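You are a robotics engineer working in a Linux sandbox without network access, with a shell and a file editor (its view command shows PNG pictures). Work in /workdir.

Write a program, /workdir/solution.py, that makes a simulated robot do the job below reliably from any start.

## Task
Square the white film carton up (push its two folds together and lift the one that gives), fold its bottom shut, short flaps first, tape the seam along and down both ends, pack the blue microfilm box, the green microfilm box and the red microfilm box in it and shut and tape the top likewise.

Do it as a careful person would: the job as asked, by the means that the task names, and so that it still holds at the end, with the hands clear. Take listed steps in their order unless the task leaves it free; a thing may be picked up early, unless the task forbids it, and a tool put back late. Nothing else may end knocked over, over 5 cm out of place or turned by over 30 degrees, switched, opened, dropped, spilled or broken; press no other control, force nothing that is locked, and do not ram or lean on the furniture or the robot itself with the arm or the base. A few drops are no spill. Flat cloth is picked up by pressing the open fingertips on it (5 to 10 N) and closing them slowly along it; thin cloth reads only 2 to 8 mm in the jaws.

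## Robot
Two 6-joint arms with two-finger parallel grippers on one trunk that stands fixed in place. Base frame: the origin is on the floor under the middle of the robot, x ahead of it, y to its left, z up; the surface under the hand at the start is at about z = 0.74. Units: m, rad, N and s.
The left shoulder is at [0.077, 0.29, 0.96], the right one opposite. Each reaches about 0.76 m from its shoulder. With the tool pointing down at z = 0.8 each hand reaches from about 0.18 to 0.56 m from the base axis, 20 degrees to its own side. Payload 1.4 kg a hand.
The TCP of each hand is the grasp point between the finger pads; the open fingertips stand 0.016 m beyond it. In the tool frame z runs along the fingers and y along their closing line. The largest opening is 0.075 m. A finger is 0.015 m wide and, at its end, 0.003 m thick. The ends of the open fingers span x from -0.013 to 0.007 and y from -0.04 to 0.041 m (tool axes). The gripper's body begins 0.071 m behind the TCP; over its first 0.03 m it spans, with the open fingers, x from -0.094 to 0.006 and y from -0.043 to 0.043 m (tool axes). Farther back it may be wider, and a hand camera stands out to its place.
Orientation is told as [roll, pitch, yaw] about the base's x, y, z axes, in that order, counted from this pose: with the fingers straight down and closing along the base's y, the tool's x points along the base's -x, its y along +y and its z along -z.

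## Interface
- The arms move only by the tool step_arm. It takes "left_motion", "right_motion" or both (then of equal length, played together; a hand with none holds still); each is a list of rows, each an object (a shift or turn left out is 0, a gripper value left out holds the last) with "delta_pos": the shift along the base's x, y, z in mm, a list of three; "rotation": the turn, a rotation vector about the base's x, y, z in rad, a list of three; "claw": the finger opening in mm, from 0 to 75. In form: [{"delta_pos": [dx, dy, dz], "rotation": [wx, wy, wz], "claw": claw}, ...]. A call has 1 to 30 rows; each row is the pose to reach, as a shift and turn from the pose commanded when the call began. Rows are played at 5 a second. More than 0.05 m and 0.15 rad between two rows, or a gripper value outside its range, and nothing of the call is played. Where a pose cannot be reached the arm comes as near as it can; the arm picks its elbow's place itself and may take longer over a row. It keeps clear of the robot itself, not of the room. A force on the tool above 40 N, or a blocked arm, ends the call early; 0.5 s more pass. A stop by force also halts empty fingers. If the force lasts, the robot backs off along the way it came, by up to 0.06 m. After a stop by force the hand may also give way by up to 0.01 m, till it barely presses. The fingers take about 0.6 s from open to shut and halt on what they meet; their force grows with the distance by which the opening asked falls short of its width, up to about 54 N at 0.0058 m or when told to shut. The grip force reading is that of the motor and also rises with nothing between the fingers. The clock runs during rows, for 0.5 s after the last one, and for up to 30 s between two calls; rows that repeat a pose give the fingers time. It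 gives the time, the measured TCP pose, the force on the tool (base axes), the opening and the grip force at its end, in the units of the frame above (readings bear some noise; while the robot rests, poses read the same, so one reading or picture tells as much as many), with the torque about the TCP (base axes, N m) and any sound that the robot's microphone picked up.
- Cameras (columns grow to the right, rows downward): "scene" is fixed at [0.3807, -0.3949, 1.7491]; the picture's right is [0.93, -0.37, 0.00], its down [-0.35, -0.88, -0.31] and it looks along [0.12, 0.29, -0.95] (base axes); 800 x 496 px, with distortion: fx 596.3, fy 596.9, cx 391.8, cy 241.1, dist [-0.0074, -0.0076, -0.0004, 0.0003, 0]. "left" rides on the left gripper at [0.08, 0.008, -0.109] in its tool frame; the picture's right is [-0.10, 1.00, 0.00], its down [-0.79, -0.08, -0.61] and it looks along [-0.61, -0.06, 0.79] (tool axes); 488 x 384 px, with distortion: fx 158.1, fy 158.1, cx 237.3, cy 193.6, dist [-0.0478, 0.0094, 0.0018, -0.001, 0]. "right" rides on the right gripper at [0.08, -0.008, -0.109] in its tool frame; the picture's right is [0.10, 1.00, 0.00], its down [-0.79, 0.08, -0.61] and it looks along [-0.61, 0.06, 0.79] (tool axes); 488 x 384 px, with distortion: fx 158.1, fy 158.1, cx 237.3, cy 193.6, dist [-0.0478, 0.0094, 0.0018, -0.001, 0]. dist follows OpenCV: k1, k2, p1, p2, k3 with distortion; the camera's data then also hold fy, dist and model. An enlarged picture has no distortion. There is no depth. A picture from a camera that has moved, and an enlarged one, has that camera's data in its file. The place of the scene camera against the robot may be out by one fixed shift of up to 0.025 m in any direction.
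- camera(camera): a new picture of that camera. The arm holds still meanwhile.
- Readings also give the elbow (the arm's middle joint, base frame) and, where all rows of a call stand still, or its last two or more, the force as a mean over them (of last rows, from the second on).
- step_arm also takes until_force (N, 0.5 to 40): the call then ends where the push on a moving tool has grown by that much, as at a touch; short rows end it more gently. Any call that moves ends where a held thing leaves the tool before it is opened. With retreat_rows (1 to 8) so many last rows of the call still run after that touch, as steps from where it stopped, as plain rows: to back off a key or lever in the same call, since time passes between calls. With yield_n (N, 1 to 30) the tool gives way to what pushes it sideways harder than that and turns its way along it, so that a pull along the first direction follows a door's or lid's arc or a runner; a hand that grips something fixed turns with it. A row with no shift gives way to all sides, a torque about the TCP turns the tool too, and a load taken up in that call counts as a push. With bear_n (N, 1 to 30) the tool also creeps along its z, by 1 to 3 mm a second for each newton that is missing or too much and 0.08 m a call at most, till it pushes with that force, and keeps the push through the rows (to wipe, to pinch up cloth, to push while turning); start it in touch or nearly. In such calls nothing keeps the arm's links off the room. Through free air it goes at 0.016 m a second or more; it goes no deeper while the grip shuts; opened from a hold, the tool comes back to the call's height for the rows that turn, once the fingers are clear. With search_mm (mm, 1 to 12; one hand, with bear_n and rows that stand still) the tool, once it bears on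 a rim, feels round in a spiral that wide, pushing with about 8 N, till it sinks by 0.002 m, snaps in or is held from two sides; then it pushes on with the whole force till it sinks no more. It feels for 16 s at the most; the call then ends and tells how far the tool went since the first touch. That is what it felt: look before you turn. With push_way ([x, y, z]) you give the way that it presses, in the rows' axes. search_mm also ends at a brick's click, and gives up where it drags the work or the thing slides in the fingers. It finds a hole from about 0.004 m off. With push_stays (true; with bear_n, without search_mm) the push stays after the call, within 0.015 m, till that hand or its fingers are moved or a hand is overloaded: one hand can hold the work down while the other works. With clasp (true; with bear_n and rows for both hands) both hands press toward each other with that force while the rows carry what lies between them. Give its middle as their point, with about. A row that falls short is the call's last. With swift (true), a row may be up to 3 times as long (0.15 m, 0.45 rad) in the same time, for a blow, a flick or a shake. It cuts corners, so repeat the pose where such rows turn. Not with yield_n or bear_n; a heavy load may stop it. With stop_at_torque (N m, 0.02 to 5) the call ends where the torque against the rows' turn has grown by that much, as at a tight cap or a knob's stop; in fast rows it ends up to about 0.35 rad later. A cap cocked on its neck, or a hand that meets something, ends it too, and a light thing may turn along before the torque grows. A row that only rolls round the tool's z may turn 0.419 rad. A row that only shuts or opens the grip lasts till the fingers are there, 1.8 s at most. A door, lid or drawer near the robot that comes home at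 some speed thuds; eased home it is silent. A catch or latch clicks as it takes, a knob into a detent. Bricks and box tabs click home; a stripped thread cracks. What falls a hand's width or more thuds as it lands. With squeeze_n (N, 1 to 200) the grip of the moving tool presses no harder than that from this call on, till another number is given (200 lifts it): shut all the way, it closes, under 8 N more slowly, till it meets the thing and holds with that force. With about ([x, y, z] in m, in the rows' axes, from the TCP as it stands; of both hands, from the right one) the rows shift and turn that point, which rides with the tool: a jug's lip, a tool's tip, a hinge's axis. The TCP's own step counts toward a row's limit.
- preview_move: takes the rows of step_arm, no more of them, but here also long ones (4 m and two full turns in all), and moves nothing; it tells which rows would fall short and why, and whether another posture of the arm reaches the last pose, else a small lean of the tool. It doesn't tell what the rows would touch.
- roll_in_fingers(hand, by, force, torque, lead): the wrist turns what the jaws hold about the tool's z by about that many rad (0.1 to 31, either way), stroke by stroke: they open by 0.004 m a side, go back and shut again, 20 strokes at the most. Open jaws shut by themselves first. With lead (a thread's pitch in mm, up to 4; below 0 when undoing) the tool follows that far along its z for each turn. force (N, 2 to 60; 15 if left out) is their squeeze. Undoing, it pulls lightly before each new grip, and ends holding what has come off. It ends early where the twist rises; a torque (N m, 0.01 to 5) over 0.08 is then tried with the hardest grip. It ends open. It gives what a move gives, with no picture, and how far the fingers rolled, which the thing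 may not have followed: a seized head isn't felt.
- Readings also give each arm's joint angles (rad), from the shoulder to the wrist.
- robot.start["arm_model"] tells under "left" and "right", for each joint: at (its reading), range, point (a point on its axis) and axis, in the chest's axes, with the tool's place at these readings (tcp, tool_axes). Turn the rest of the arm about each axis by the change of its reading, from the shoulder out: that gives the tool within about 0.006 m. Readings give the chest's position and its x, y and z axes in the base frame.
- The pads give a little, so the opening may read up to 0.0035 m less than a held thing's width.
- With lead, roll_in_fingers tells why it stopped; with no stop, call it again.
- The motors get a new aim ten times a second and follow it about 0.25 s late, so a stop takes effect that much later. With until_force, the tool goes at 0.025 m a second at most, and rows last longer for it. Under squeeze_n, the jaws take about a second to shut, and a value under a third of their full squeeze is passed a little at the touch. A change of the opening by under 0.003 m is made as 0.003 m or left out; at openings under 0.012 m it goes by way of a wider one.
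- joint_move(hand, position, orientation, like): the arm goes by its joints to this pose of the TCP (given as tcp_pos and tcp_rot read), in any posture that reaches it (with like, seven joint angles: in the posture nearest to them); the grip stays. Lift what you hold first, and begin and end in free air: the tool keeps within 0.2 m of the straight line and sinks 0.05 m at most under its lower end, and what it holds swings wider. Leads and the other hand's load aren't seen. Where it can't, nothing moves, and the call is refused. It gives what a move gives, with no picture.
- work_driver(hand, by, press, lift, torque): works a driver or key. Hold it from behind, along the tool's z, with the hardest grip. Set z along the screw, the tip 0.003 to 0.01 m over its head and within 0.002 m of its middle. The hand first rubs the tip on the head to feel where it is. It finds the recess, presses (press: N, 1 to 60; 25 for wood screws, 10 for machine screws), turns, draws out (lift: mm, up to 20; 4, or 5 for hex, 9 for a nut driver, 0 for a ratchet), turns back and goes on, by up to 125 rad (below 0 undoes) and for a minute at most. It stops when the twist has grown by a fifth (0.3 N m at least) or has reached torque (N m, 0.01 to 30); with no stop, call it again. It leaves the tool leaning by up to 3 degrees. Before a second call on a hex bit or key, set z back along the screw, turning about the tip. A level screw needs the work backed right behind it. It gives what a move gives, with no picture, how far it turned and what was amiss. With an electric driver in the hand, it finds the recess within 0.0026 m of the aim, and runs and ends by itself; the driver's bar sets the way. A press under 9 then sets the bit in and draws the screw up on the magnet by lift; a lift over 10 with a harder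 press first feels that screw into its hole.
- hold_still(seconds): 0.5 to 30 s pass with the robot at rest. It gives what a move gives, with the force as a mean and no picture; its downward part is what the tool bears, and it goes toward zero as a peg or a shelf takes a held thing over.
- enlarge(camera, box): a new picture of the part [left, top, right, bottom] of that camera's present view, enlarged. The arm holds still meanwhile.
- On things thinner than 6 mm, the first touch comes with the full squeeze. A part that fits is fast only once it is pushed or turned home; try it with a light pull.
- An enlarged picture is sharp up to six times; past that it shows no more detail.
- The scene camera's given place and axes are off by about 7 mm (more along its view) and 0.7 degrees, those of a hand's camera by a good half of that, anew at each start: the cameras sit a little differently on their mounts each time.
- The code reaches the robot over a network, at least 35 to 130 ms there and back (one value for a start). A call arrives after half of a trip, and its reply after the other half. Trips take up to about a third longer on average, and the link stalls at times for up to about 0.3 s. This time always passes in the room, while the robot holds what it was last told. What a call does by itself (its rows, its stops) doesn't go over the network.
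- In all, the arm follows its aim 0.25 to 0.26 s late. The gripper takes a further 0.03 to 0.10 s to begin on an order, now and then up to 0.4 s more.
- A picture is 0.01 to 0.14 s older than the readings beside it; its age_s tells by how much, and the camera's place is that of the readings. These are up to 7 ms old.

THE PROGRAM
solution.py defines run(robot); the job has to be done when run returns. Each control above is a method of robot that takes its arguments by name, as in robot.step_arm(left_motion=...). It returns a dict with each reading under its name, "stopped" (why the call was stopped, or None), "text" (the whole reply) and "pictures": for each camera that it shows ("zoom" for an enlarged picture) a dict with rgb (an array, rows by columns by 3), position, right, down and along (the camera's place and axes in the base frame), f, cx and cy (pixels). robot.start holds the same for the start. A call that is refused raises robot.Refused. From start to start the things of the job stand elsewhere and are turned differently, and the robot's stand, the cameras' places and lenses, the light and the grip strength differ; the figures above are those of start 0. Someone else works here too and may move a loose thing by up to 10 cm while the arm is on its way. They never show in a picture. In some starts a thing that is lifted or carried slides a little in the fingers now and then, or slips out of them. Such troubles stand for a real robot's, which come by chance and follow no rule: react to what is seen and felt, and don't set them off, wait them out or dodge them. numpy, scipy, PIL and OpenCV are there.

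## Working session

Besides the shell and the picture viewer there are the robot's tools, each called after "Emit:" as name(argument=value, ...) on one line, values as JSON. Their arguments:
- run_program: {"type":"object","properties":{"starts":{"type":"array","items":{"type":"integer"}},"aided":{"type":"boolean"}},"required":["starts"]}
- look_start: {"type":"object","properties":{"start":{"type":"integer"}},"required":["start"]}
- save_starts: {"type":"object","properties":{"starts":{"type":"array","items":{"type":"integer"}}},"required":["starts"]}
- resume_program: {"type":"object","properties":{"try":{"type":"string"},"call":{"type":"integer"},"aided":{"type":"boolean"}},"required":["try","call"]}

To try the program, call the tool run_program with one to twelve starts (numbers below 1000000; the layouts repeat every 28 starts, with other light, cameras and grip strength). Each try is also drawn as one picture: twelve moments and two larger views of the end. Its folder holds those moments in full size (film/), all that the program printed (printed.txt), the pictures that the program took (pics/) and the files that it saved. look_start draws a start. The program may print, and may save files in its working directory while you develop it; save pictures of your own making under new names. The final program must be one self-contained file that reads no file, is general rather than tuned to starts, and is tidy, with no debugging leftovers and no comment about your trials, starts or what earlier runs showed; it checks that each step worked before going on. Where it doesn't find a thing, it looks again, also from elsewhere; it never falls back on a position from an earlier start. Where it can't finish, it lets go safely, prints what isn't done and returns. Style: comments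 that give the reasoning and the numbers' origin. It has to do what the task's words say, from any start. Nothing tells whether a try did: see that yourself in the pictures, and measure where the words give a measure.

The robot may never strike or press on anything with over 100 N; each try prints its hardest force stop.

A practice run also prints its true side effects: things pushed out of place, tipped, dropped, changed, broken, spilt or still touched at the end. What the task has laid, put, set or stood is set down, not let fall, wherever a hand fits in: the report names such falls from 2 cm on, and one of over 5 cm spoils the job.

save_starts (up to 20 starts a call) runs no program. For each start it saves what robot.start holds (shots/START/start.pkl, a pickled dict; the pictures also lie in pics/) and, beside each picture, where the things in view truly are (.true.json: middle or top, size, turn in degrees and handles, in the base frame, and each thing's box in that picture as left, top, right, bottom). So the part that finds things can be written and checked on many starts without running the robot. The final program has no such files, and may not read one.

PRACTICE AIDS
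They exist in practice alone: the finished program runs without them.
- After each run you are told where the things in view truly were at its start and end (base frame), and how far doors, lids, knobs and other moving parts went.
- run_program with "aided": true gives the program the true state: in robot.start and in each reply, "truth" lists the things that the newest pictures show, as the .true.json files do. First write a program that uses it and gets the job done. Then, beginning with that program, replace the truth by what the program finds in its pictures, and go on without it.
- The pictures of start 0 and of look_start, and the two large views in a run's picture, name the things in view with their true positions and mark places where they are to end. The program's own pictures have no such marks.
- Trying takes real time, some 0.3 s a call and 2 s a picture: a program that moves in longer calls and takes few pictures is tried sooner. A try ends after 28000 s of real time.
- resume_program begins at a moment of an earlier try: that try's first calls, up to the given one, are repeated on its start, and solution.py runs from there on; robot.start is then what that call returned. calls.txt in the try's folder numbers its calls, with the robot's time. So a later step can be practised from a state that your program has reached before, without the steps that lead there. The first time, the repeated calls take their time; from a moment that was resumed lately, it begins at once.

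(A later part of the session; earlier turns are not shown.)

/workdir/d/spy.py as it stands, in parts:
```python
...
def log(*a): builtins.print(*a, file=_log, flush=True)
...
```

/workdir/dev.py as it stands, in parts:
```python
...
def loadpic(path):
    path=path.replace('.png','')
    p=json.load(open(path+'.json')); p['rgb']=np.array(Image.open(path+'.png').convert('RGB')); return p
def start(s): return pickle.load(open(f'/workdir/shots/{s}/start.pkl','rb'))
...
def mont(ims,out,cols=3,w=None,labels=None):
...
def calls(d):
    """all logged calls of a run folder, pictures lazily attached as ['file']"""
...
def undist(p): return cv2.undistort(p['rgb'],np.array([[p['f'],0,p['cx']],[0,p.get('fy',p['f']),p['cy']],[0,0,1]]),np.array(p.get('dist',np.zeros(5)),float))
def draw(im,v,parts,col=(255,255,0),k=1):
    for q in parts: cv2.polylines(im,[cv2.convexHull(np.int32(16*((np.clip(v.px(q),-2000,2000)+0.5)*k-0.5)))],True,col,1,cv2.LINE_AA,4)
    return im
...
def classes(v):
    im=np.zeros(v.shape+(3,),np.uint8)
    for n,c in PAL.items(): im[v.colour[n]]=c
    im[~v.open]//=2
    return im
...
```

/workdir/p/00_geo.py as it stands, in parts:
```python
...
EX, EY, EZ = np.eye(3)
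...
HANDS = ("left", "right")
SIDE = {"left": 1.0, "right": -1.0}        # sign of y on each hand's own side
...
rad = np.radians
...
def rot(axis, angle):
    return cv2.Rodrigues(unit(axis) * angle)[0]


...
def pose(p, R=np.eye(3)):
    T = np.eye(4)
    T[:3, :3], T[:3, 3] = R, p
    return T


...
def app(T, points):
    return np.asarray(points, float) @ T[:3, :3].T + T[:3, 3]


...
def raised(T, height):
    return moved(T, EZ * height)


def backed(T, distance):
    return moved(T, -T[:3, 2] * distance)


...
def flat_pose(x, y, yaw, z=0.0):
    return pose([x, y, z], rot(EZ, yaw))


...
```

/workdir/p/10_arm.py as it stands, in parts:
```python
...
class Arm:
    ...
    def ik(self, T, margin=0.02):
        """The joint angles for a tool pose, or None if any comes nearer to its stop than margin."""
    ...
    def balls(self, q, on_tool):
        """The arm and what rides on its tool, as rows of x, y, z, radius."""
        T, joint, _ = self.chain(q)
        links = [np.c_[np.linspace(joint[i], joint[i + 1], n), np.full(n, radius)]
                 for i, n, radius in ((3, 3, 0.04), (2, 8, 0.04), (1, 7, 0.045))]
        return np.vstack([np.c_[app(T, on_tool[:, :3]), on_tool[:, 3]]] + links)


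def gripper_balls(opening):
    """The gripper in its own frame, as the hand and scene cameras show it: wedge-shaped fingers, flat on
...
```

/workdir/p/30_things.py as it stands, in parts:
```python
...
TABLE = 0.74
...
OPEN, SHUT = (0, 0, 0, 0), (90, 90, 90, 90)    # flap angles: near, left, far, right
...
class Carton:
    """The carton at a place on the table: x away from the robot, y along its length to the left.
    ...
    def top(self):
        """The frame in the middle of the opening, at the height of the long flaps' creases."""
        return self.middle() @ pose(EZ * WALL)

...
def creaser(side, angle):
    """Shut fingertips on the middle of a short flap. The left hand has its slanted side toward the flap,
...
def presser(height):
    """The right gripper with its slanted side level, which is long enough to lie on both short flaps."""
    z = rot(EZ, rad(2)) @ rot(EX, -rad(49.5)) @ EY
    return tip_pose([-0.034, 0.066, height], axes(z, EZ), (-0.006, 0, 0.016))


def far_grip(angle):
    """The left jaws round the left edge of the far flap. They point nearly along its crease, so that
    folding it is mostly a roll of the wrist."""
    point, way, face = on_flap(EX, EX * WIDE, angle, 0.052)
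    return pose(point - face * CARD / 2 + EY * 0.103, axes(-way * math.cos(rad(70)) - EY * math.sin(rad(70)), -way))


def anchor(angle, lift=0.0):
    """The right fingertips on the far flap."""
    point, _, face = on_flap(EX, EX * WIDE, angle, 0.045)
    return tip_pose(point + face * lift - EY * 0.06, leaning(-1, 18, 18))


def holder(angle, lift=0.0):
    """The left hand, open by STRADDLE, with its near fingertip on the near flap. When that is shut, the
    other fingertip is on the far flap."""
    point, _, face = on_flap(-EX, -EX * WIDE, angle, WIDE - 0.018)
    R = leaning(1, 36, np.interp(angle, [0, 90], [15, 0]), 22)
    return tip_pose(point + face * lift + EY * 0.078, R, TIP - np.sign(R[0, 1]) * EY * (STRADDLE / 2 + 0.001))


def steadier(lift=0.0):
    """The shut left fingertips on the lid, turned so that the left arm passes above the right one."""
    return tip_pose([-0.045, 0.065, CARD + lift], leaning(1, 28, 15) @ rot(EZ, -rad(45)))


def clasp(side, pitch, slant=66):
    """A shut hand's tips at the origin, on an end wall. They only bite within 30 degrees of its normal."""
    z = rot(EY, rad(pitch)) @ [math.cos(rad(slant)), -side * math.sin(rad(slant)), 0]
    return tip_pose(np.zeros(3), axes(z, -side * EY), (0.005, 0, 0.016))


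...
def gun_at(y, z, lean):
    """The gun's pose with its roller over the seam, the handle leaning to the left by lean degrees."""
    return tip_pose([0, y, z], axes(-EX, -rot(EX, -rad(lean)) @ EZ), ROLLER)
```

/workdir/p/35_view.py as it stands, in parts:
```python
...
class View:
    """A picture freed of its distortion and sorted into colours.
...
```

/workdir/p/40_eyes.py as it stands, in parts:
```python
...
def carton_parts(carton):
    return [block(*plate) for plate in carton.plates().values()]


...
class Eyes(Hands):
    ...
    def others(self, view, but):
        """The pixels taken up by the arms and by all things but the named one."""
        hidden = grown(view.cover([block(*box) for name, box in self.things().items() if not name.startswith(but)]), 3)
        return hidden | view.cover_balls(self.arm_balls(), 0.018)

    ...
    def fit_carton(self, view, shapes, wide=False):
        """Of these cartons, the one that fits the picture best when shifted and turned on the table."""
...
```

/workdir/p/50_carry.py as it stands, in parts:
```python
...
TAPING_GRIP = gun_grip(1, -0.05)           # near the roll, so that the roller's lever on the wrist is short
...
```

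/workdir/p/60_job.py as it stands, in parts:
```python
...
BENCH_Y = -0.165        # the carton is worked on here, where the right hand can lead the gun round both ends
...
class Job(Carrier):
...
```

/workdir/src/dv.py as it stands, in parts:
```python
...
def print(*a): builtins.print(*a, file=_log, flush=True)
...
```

```bash
cd /workdir; cat > lg.sh <<'E'
# usage: lg.sh [run-prefix] [from-pattern]
if [ -z "$1" ]; then p=$(ls -d /workdir/runs/* | tail -1 | cut -d_ -f1); else p=/workdir/runs/$1; fi
for d in $p*; do echo "##### $(basename $d)"; if [ -n "$2" ]; then sed -n "/$2/,\$p" $d/log.txt; else cat $d/log.txt; fi | grep -v '^  File\|^    [a-z]*\.[a-z_]*(\|\^\^\|~~\|Traceback\|^    raise\|^    ok = \|^$' | cut -c1-260; done
E
sh lg.sh
```

```text
##### 052_start0
== 0 finding the things t=0 cpu=0
    carton [ 0.48  -0.136  0.095] 2.0 False 1.0 0.0
     | b [0.567, 0.081, 0.789] -43 | g [0.513, 0.218, 0.789] -129 | r [0.404, 0.153, 0.789] 63 | G [0.489, -0.516, 0.769] 5
== 1 moving the tape gun aside t=55 cpu=2
    take gun [ 0.498 -0.518  0.087] [ 0.492 -0.508  0.213]
    width 0.0217
     | b [0.567, 0.081, 0.789] -43 | g [0.513, 0.218, 0.789] -129 | r [0.404, 0.153, 0.789] 63 | G [0.419, -0.595, 0.769] 49
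== 2 moving the boxes aside t=74 cpu=3
    take green [ 0.514  0.219 -2.255] [ 0.515  0.217 -2.177]
    width 0.0392
    take red [0.404 0.153 1.081] [0.404 0.15  1.168]
    width 0.0399
    take blue [ 0.566  0.079 -0.766] [ 0.569  0.074 -0.7  ]
    width 0.0392
    C [0.483, -0.135, 0.742] yaw -84.0 tilt 0 | b [0.515, 0.321, 0.789] 88 | g [0.339, 0.319, 0.789] 86 | r [0.421, 0.316, 0.789] 87 | G [0.419, -0.595, 0.769] 49
== 3 pulling the flat carton into reach t=139 cpu=5
    carton [ 0.48  -0.136  0.095] 2.0 False 0.98 0.0
    check 0.001 0.0
    carton [ 0.475 -0.143  0.07 ] 2.0 False 0.97 0.0
    check 0.004 0.0
    carton [ 0.473 -0.146  0.06 ] 2.0 False 0.97 0.0
    check 0.001 0.0
    carton [ 0.47  -0.149  0.035] 2.0 False 0.97 0.0
    C [0.473, -0.148, 0.742] yaw -87.0 tilt 0 | b [0.515, 0.321, 0.789] 88 | g [0.339, 0.319, 0.789] 86 | r [0.421, 0.316, 0.789] 87 | G [0.419, -0.595, 0.769] 49
== 4 squaring the carton t=212 cpu=7
    check 0.004 0.0
    levels 0.0031186474436433066 0.002904585255660397
    carton [ 0.489 -0.141  0.035] 90 False 0.94 0.0
    C [0.493, -0.138, 0.742] yaw -88.0 tilt 0 lew=89 | b [0.515, 0.321, 0.789] 88 | g [0.339, 0.319, 0.789] 86 | r [0.421, 0.316, 0.789] 87 | G [0.419, -0.595, 0.769] 49
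== 5 standing it bottom up t=274 cpu=8
    check 0.0 0.0
    gap 0.25380943114305693
    ("standing it bottom up", lambda: self.roll(self.standing_place()))]
    carry([moved(arc[0], [-0.01, 0, TABLE + height - arc[0][2, 3]])], 0.012)
<run_path>.Failed: a move was cut short: out of reach
    C [0.355, -0.176, 0.863] yaw -87.0 tilt 56 lew=97 | b [0.515, 0.321, 0.789] 88 | g [0.339, 0.319, 0.789] 86 | r [0.421, 0.316, 0.789] 87 | G [0.418, -0.597, 0.769] 48
##### 052_start3
== 0 finding the things t=0 cpu=0
    carton [ 0.359 -0.092  0.546] 2.0 False 0.85 0.01
    C [0.366, -0.088, 0.742] yaw -58.0 tilt 0 | b [0.314, 0.274, 0.789] -16 | g [0.409, 0.144, 0.789] -93 | r [0.557, 0.227, 0.789] 4 | G [0.428, -0.475, 0.769] 17
== 1 moving the tape gun aside t=54 cpu=3
    take gun [ 0.447 -0.484  0.267] [ 0.438 -0.482  0.23 ]
    width 0.0218
    C [0.366, -0.088, 0.742] yaw -58.0 tilt 0 | b [0.314, 0.274, 0.789] -16 | g [0.409, 0.144, 0.789] -93 | r [0.557, 0.227, 0.789] 4 | G [0.421, -0.592, 0.769] 53
== 2 moving the boxes aside t=74 cpu=3
    take blue [0.311 0.274 2.794] [0.316 0.269 2.858]
    width 0.0392
    take red [0.553 0.221 0.09 ] [0.561 0.222 0.06 ]
    width 0.0392
    take green [0.404 0.143 1.491] [0.404 0.141 1.541]
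    width 0.0392
    C [0.366, -0.088, 0.742] yaw -58.0 tilt 0 | b [0.3, 0.321, 0.789] -90 | g [0.48, 0.324, 0.789] -90 | r [0.401, 0.318, 0.789] 90 | G [0.421, -0.592, 0.769] 53
== 3 pulling the flat carton into reach t=140 cpu=5
    carton [ 0.358 -0.091  0.546] 2.0 False 0.92 0.0
    check 0.001 0.0
    carton [ 0.421 -0.149  0.075] 2.0 False 0.94 0.0
    check 0.0 0.0
    carton [ 0.423 -0.15   0.065] 2.0 False 0.94 0.0
    check 0.001 0.0
    carton [ 0.425 -0.151  0.05 ] 2.0 False 0.94 0.0
    C [0.433, -0.145, 0.742] yaw -86.0 tilt 0 | b [0.3, 0.321, 0.789] -90 | g [0.48, 0.324, 0.789] -90 | r [0.401, 0.318, 0.789] 90 | G [0.421, -0.592, 0.769] 53
== 4 squaring the carton t=222 cpu=7
    check 0.026 0.0
<run_path>.Failed: the carton has moved
    C [0.433, -0.145, 0.742] yaw -86.0 tilt 0 | b [0.3, 0.321, 0.789] -90 | g [0.48, 0.324, 0.789] -90 | r [0.401, 0.318, 0.789] 90 | G [0.421, -0.592, 0.769] 53
```

```bash
cd /workdir && cat > t2.py <<'E'
exec(open('dev.py').read())
class R: pass
def job_at(c,s):
    r=R(); r.start=start(s); b=Job(r); b.reply=c['reply']
    for k,v in pickle.loads(c['belief']).items(): setattr(b,k,Carton(**v[1]) if isinstance(v,tuple) and len(v)==2 and isinstance(v[0],str) and v[0]=='Carton' else v)
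    return b
L=[c for c in calls('runs/052_start3') if 'file' in c]; c=L[-4]; b=job_at(c,3); p=loadpic(c['file']); v=View(p,b.fix,b.bare)
im=classes(v); im[b.others(v,'carton')]//=3; draw(im,v,carton_parts(b.carton),(255,0,0)); f,m=b.fit_carton(v,[b.carton]); draw(im,v,carton_parts(f),(255,255,0)); print(m)
L0=[c for c in calls('runs/052_start0') if 'file' in c]
mont([undist(p),im,L0[-3]['file']],'a.jpg',2,800)
c=calls('runs/052_start0')[-4]; print(c['reply']['left_joint angles'],c['reply']['right_joint angles'],A['left'].lo,A['left'].hi)
for pitch in (10,20,30,40):
  for z in (0.095,0.2):
    print(pitch,z,[[ (lambda q: -99 if q is None else round(np.degrees(min((q-A[h].lo).min(),(A[h].hi-q).min()))))(A[h].ik(flat_pose(x,BENCH_Y,rad(2),TABLE+z)@pose(SIDE[h]*0.13*EY)@clasp(SIDE[h],pitch),-1)) for h in HANDS] for x in (0.36,0.38,0.4,0.44,0.5,0.55)])
print([np.degrees(A[h].ik(flat_pose(.38,BENCH_Y,rad(5),TABLE+.2)@pose(SIDE[h]*0.13*EY)@clasp(SIDE[h],30),-1)) for h in HANDS])
E
python3 t2.py
```

```text
(np.float64(0.22386657270378202), np.float64(0.0))
[0.513, 0.382, 0.0, 2.454, -0.995, 1.007, 1.911] [-0.473, 0.782, 0.0, 1.525, 1.513, 0.271, -0.222] [-2.583 -1.536  0.035 -1.536  0.035 -2.059] [3.019 2.059 3.054 1.536 3.107 2.059]
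10 0.095 [[-99, -4], [-99, -4], [-7, -4], [1, 0], [13, 2], [23, 2]]
10 0.2 [[7, -17], [10, -17], [13, -16], [18, -12], [23, 2], [23, 2]]
20 0.095 [[-8, 10], [-4, 11], [0, 10], [8, 8], [17, 6], [18, 6]]
20 0.2 [[15, -5], [16, -4], [16, -2], [17, 3], [17, 6], [18, 6]]
30 0.095 [[-1, 16], [4, 15], [8, 13], [11, 12], [12, 10], [13, 10]]
30 0.2 [[9, 1], [10, 2], [10, 4], [11, 6], [12, 10], [13, 7]]
40 0.095 [[3, 19], [4, 18], [4, 17], [6, 16], [7, 14], [8, 9]]
40 0.2 [[3, 4], [4, 4], [4, 5], [6, 6], [7, 5], [8, -99]]
[array([ 29.667,  24.18 , 144.346, -64.423,  56.547, 109.92 ]), array([-29.554,  47.019,  89.398,  91.849,  17.775, -21.834])]
```

View /workdir/v/a.jpg

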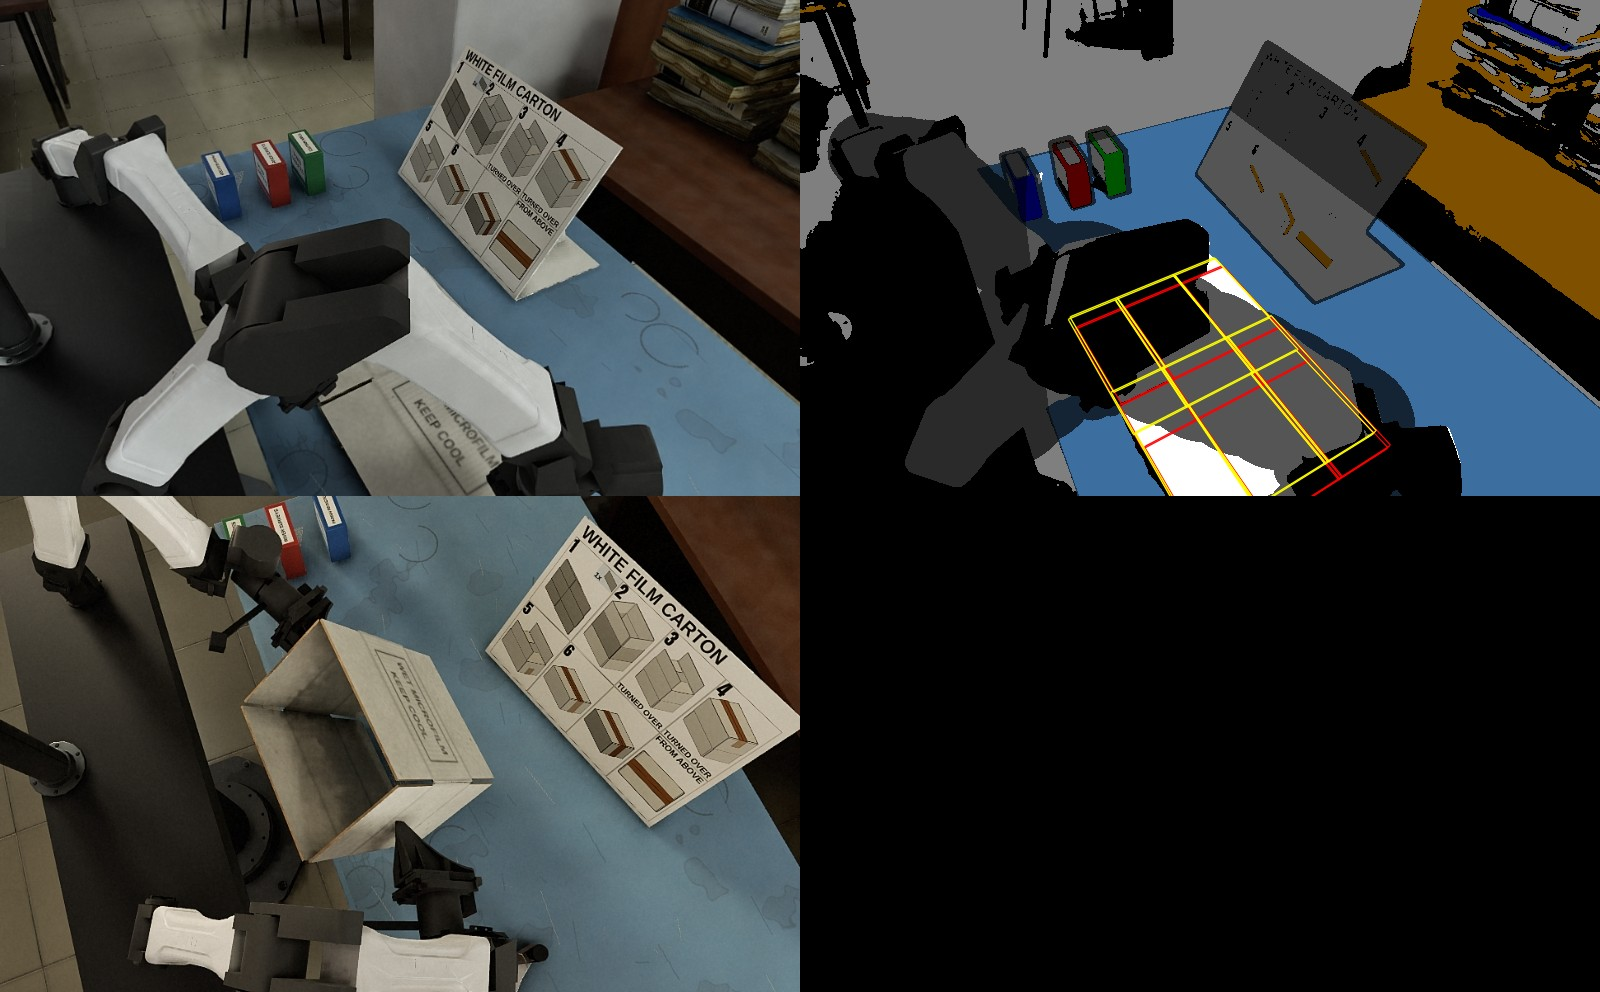

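```bash
cd /workdir && cat > t3.py <<'E'
exec(open('dev.py').read())
G=TAPING_GRIP
def margin(h,T):
    q=A[h].ik(T,-1)
    return -99 if q is None else np.degrees(min((q-A[h].lo).min(),(A[h].hi-q).min(),q[2]-rad(20)))
fams={
'an':('right',[anchor(68,0.03),anchor(68),anchor(90,-0.01)]),
'ho':('left',[raised(holder(-10),0.03),holder(45),holder(90),holder(90,0.03)]),
'crR':('right',[creaser(-1,d) for d in (-25,0,50,105)]),
'crL':('left',[creaser(1,d) for d in (-25,0,50,105)]),
'pr':('right',[presser(h) for h in (0.08,0)]),
'F':('left',[backed(far_grip(0),0.06),far_grip(0),far_grip(35),far_grip(70),backed(far_grip(70),0.06)]),
'st':('left',[steadier(0),steadier(0.03)]),
'tp':('right',[gun_at(*a)@G for a in ((-0.17,-0.06,-25),(-0.13,-0.06,-25),(-0.13,0.02,-10),(0,0.016,15),(0.11,0.016,80),(0.13,-0.06,95),(0.19,-0.06,75))]),
}
for cy,yaw in ((-0.165,5),(-0.165,0),(-0.14,5),(-0.14,0),(-0.12,5),(-0.12,10),(-0.1,10)):
    print(cy,yaw,end=' ')
    Ws=[Carton(flat_pose(cx,cy,rad(yaw),TABLE),True,lower=lower).top() for lower in (OPEN,SHUT) for cx in (0.43,0.455,0.48)]
    for k,(h,P) in fams.items():
        print(k,[round(min(margin(h,W@T) for T in P)) for W in Ws],end=' ')
    print()
pts=[(0.40,0.095),(0.5,0.095),(0.44,0.215),(0.54,0.215),(0.39,0.215),(0.435,0.18),(0.39,0.15),(0.43,0.1)]
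for cy,yaw in ((-0.165,5),(-0.165,0),(-0.165,-5),(-0.14,5),(-0.14,0),(-0.12,5),(-0.12,0)):
  for h in HANDS:
    best=[]
    for pitch in range(0,70,5):
      for roll in (0,-20,20,-40,40):
        M=[round(min(margin(h,flat_pose(x,cy,rad(yaw),TABLE+z)@pose(SIDE[h]*b*EY)@clasp(SIDE[h],pitch,65)@pose([0,0,0],rot(EZ,rad(roll)))) for b in (0.115,0.15))) for x,z in pts]
        best.append((min(M),-abs(roll),pitch,roll,M))
    print(cy,yaw,h,max(best)[2:])
E
python3 t3.py
```

```text
-0.165 5 an [25, 23, 19, 36, 36, 36] ho [36, 35, 22, 55, 54, 45] crR [19, 18, 16, 36, 35, 33] crL [51, 46, 37, 51, 49, 48] pr [14, 11, 8, 26, 27, 26] F [29, 29, 28, 8, 12, 16] st [34, 30, 18, 52, 50, 43] tp [21, 23, 23, 14, 15, 17] 
-0.165 0 an [28, 26, 23, 32, 31, 31] ho [37, 29, 12, 55, 50, 40] crR [24, 24, 24, 33, 33, 33] crL [45, 43, 33, 45, 44, 43] pr [19, 17, 14, 19, 20, 20] F [26, 25, 10, 13, 17, 21] st [33, 28, 13, 51, 48, 41] tp [19, 22, 13, 12, 13, 5] 
-0.14 5 an [27, 24, 21, 33, 33, 33] ho [38, 37, 32, 56, 56, 52] crR [23, 22, 21, 35, 35, 34] crL [48, 47, 45, 48, 47, 46] pr [17, 14, 11, 21, 22, 23] F [28, 27, 26, 7, 11, 15] st [37, 34, 29, 55, 52, 49] tp [21, 23, 19, 13, 14, 14] 
-0.14 0 an [28, 28, 25, 28, 28, 28] ho [39, 35, 25, 57, 53, 47] crR [29, 29, 28, 29, 29, 29] crL [43, 42, 41, 43, 42, 41] pr [14, 15, 16, 14, 15, 16] F [24, 23, 14, 11, 16, 20] st [35, 32, 27, 53, 50, 47] tp [7, -99, -99, -99, -99, -99] 
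-0.12 5 an [28, 25, 22, 30, 30, 30] ho [39, 38, 36, 57, 57, 54] crR [27, 26, 24, 31, 31, 31] crL [46, 45, 44, 46, 45, 44] pr [17, 17, 13, 17, 18, 19] F [26, 25, 25, 6, 10, 14] st [38, 36, 32, 56, 54, 51] tp [17, 5, -99, 11, -99, -99] 
-0.12 10 an [25, 21, 17, 35, 35, 35] ho [37, 37, 36, 56, 56, 55] crR [20, 19, 16, 37, 36, 33] crL [52, 50, 49, 46, 50, 49] pr [14, 11, 6, 24, 25, 24] F [25, 28, 28, 1, 5, 9] st [39, 37, 34, 57, 55, 52] tp [22, 23, 23, 14, 16, 18] 
-0.1 10 an [26, 22, 18, 32, 32, 32] ho [38, 38, 38, 57, 57, 56] crR [24, 22, 20, 33, 34, 34] crL [49, 48, 47, 44, 48, 47] pr [16, 13, 8, 20, 22, 23] F [23, 27, 27, 0, 4, 9] st [40, 38, 36, 58, 56, 54] tp [22, 18, 8, 14, 13, -99] 
-0.165 5 left (55, 40, [31, 37, 34, 38, 32, 34, 32, 34])
-0.165 5 right (65, 0, [6, -99, -16, -99, -10, -10, 0, 1])
-0.165 0 left (50, 40, [35, 36, 38, 35, 39, 39, 39, 39])
-0.165 0 right (40, 40, [16, 14, 7, 9, 5, 12, 15, 15])
-0.165 -5 left (45, 40, [35, 32, 34, 31, 36, 34, 36, 34])
-0.165 -5 right (40, 40, [15, 14, 14, 14, 14, 14, 15, 14])
-0.14 5 left (60, 40, [32, 36, 34, 36, 32, 34, 32, 34])
-0.14 5 right (30, 40, [12, 10, 4, 3, 2, 9, 12, 11])
-0.14 0 left (50, 40, [35, 34, 35, 33, 37, 36, 37, 36])
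-0.14 0 right (40, 40, [15, 14, 14, 14, 14, 14, 15, 14])
-0.12 5 left (60, 40, [34, 35, 36, 34, 34, 36, 34, 36])
-0.12 5 right (35, 40, [13, 12, 12, 12, 11, 12, 13, 12])
-0.12 0 left (50, 40, [34, 32, 33, 31, 35, 33, 35, 33])
-0.12 0 right (50, 20, [17, 17, 17, 17, 18, 17, 18, 17])
```

```bash
cd /workdir && cat > t4.py <<'E'
exec(open('dev.py').read())
def margin(h,T):
    q=A[h].ik(T,-1)
    return -99 if q is None else np.degrees(min((q-A[h].lo).min(),(A[h].hi-q).min(),q[2]-rad(20)))
pts=[(0.39,0.095,0),(0.5,0.095,0),(0.44,0.215,0),(0.54,0.215,0),(0.39,0.215,0),(0.435,0.18,4),(0.39,0.15,0),(0.43,0.1,4),(0.48,0.18,4)]
gb=gripper_balls(0)
for cy,y0 in ((-0.155,0),(-0.155,-4)):
  for h in HANDS:
    for roll in (0,20,40):
      best=[]
      for pitch in range(0,70,5):
        C=lambda b:pose(SIDE[h]*b*EY)@clasp(SIDE[h],pitch,66)@pose([0,0,0],rot(EZ,rad(roll)))
        M=[round(min(margin(h,flat_pose(x,cy,rad(yaw or y0),TABLE+z)@C(b)) for b in (0.11,0.15))) for x,z,yaw in pts]
        B=A[h].balls(A[h].ik(flat_pose(0.42,cy,0,TABLE+0.095)@C(0.152),-1),gb)
        g=app(C(0),gb[:,:3]); far=gb[:,2]<-0.03
        best.append((min(M),pitch,M,round((B[:,2]-B[:,3]).min()-TABLE,3),round((SIDE[h]*g[far,1]-gb[far,3]).min(),3), round(max((SIDE[h]*B[:,1]+B[:,3])[B[:,2]-B[:,3]<0.85]),3)))
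      print(cy,y0,h,roll,max(best)[1:])
E
python3 t4.py
```

```text
Traceback (most recent call last):
  File "/workdir/t4.py", line 14, in <module>
    B=A[h].balls(A[h].ik(flat_pose(0.42,cy,0,TABLE+0.095)@C(0.152),-1),gb)
  File "/workdir/p/10_arm.py", line 83, in balls
    T, joint, _ = self.chain(q)
                  ~~~~~~~~~~^^^
  File "/workdir/p/10_arm.py", line 32, in chain
    for axis, point, turn in zip(self.axis, self.point, q - self.at):
                                                        ~~^~~~~~~~~
TypeError: unsupported operand type(s) for -: 'NoneType' and 'float'
```

```bash
cd /workdir && sed -i 's/^        B=A\[h\]/        if min(M)<-50: continue\n        B=A[h]/' t4.py && python3 t4.py
```

```text
-0.155 0 left 0 (30, [8, 13, 12, 14, 10, 9, 10, 9, 10], np.float64(0.033), np.float64(0.043), np.float64(0.247))
-0.155 0 left 20 (45, [22, 26, 24, 27, 22, 21, 22, 21, 22], np.float64(0.047), np.float64(0.041), np.float64(0.233))
-0.155 0 left 40 (55, [36, 33, 35, 32, 37, 35, 37, 35, 37], np.float64(0.064), np.float64(0.04), np.float64(0.219))
-0.155 0 right 0 (35, [13, 11, 5, 7, 2, -1, 13, 9, -3], np.float64(0.031), np.float64(0.043), np.float64(0.544))
-0.155 0 right 20 (40, [15, 13, 6, 6, 4, 1, 15, 11, -1], np.float64(0.019), np.float64(0.041), np.float64(0.544))
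-0.155 0 right 40 (35, [13, 11, 9, 12, 5, 3, 13, 13, 2], np.float64(0.015), np.float64(0.04), np.float64(0.541))
-0.155 -4 left 0 (30, [13, 15, 14, 16, 13, 9, 13, 9, 10], np.float64(0.033), np.float64(0.043), np.float64(0.247))
-0.155 -4 left 20 (40, [27, 31, 29, 30, 28, 24, 28, 23, 25], np.float64(0.05), np.float64(0.041), np.float64(0.233))
-0.155 -4 left 40 (45, [34, 31, 33, 30, 35, 41, 35, 30, 40], np.float64(0.073), np.float64(0.04), np.float64(0.219))
-0.155 -4 right 0 (35, [12, 12, 11, 11, 11, -1, 12, 9, -3], np.float64(0.031), np.float64(0.043), np.float64(0.544))
-0.155 -4 right 20 (40, [14, 13, 13, 13, 12, 1, 14, 11, -1], np.float64(0.019), np.float64(0.041), np.float64(0.544))
-0.155 -4 right 40 (35, [12, 12, 12, 11, 12, 3, 12, 13, 2], np.float64(0.015), np.float64(0.04), np.float64(0.541))
```

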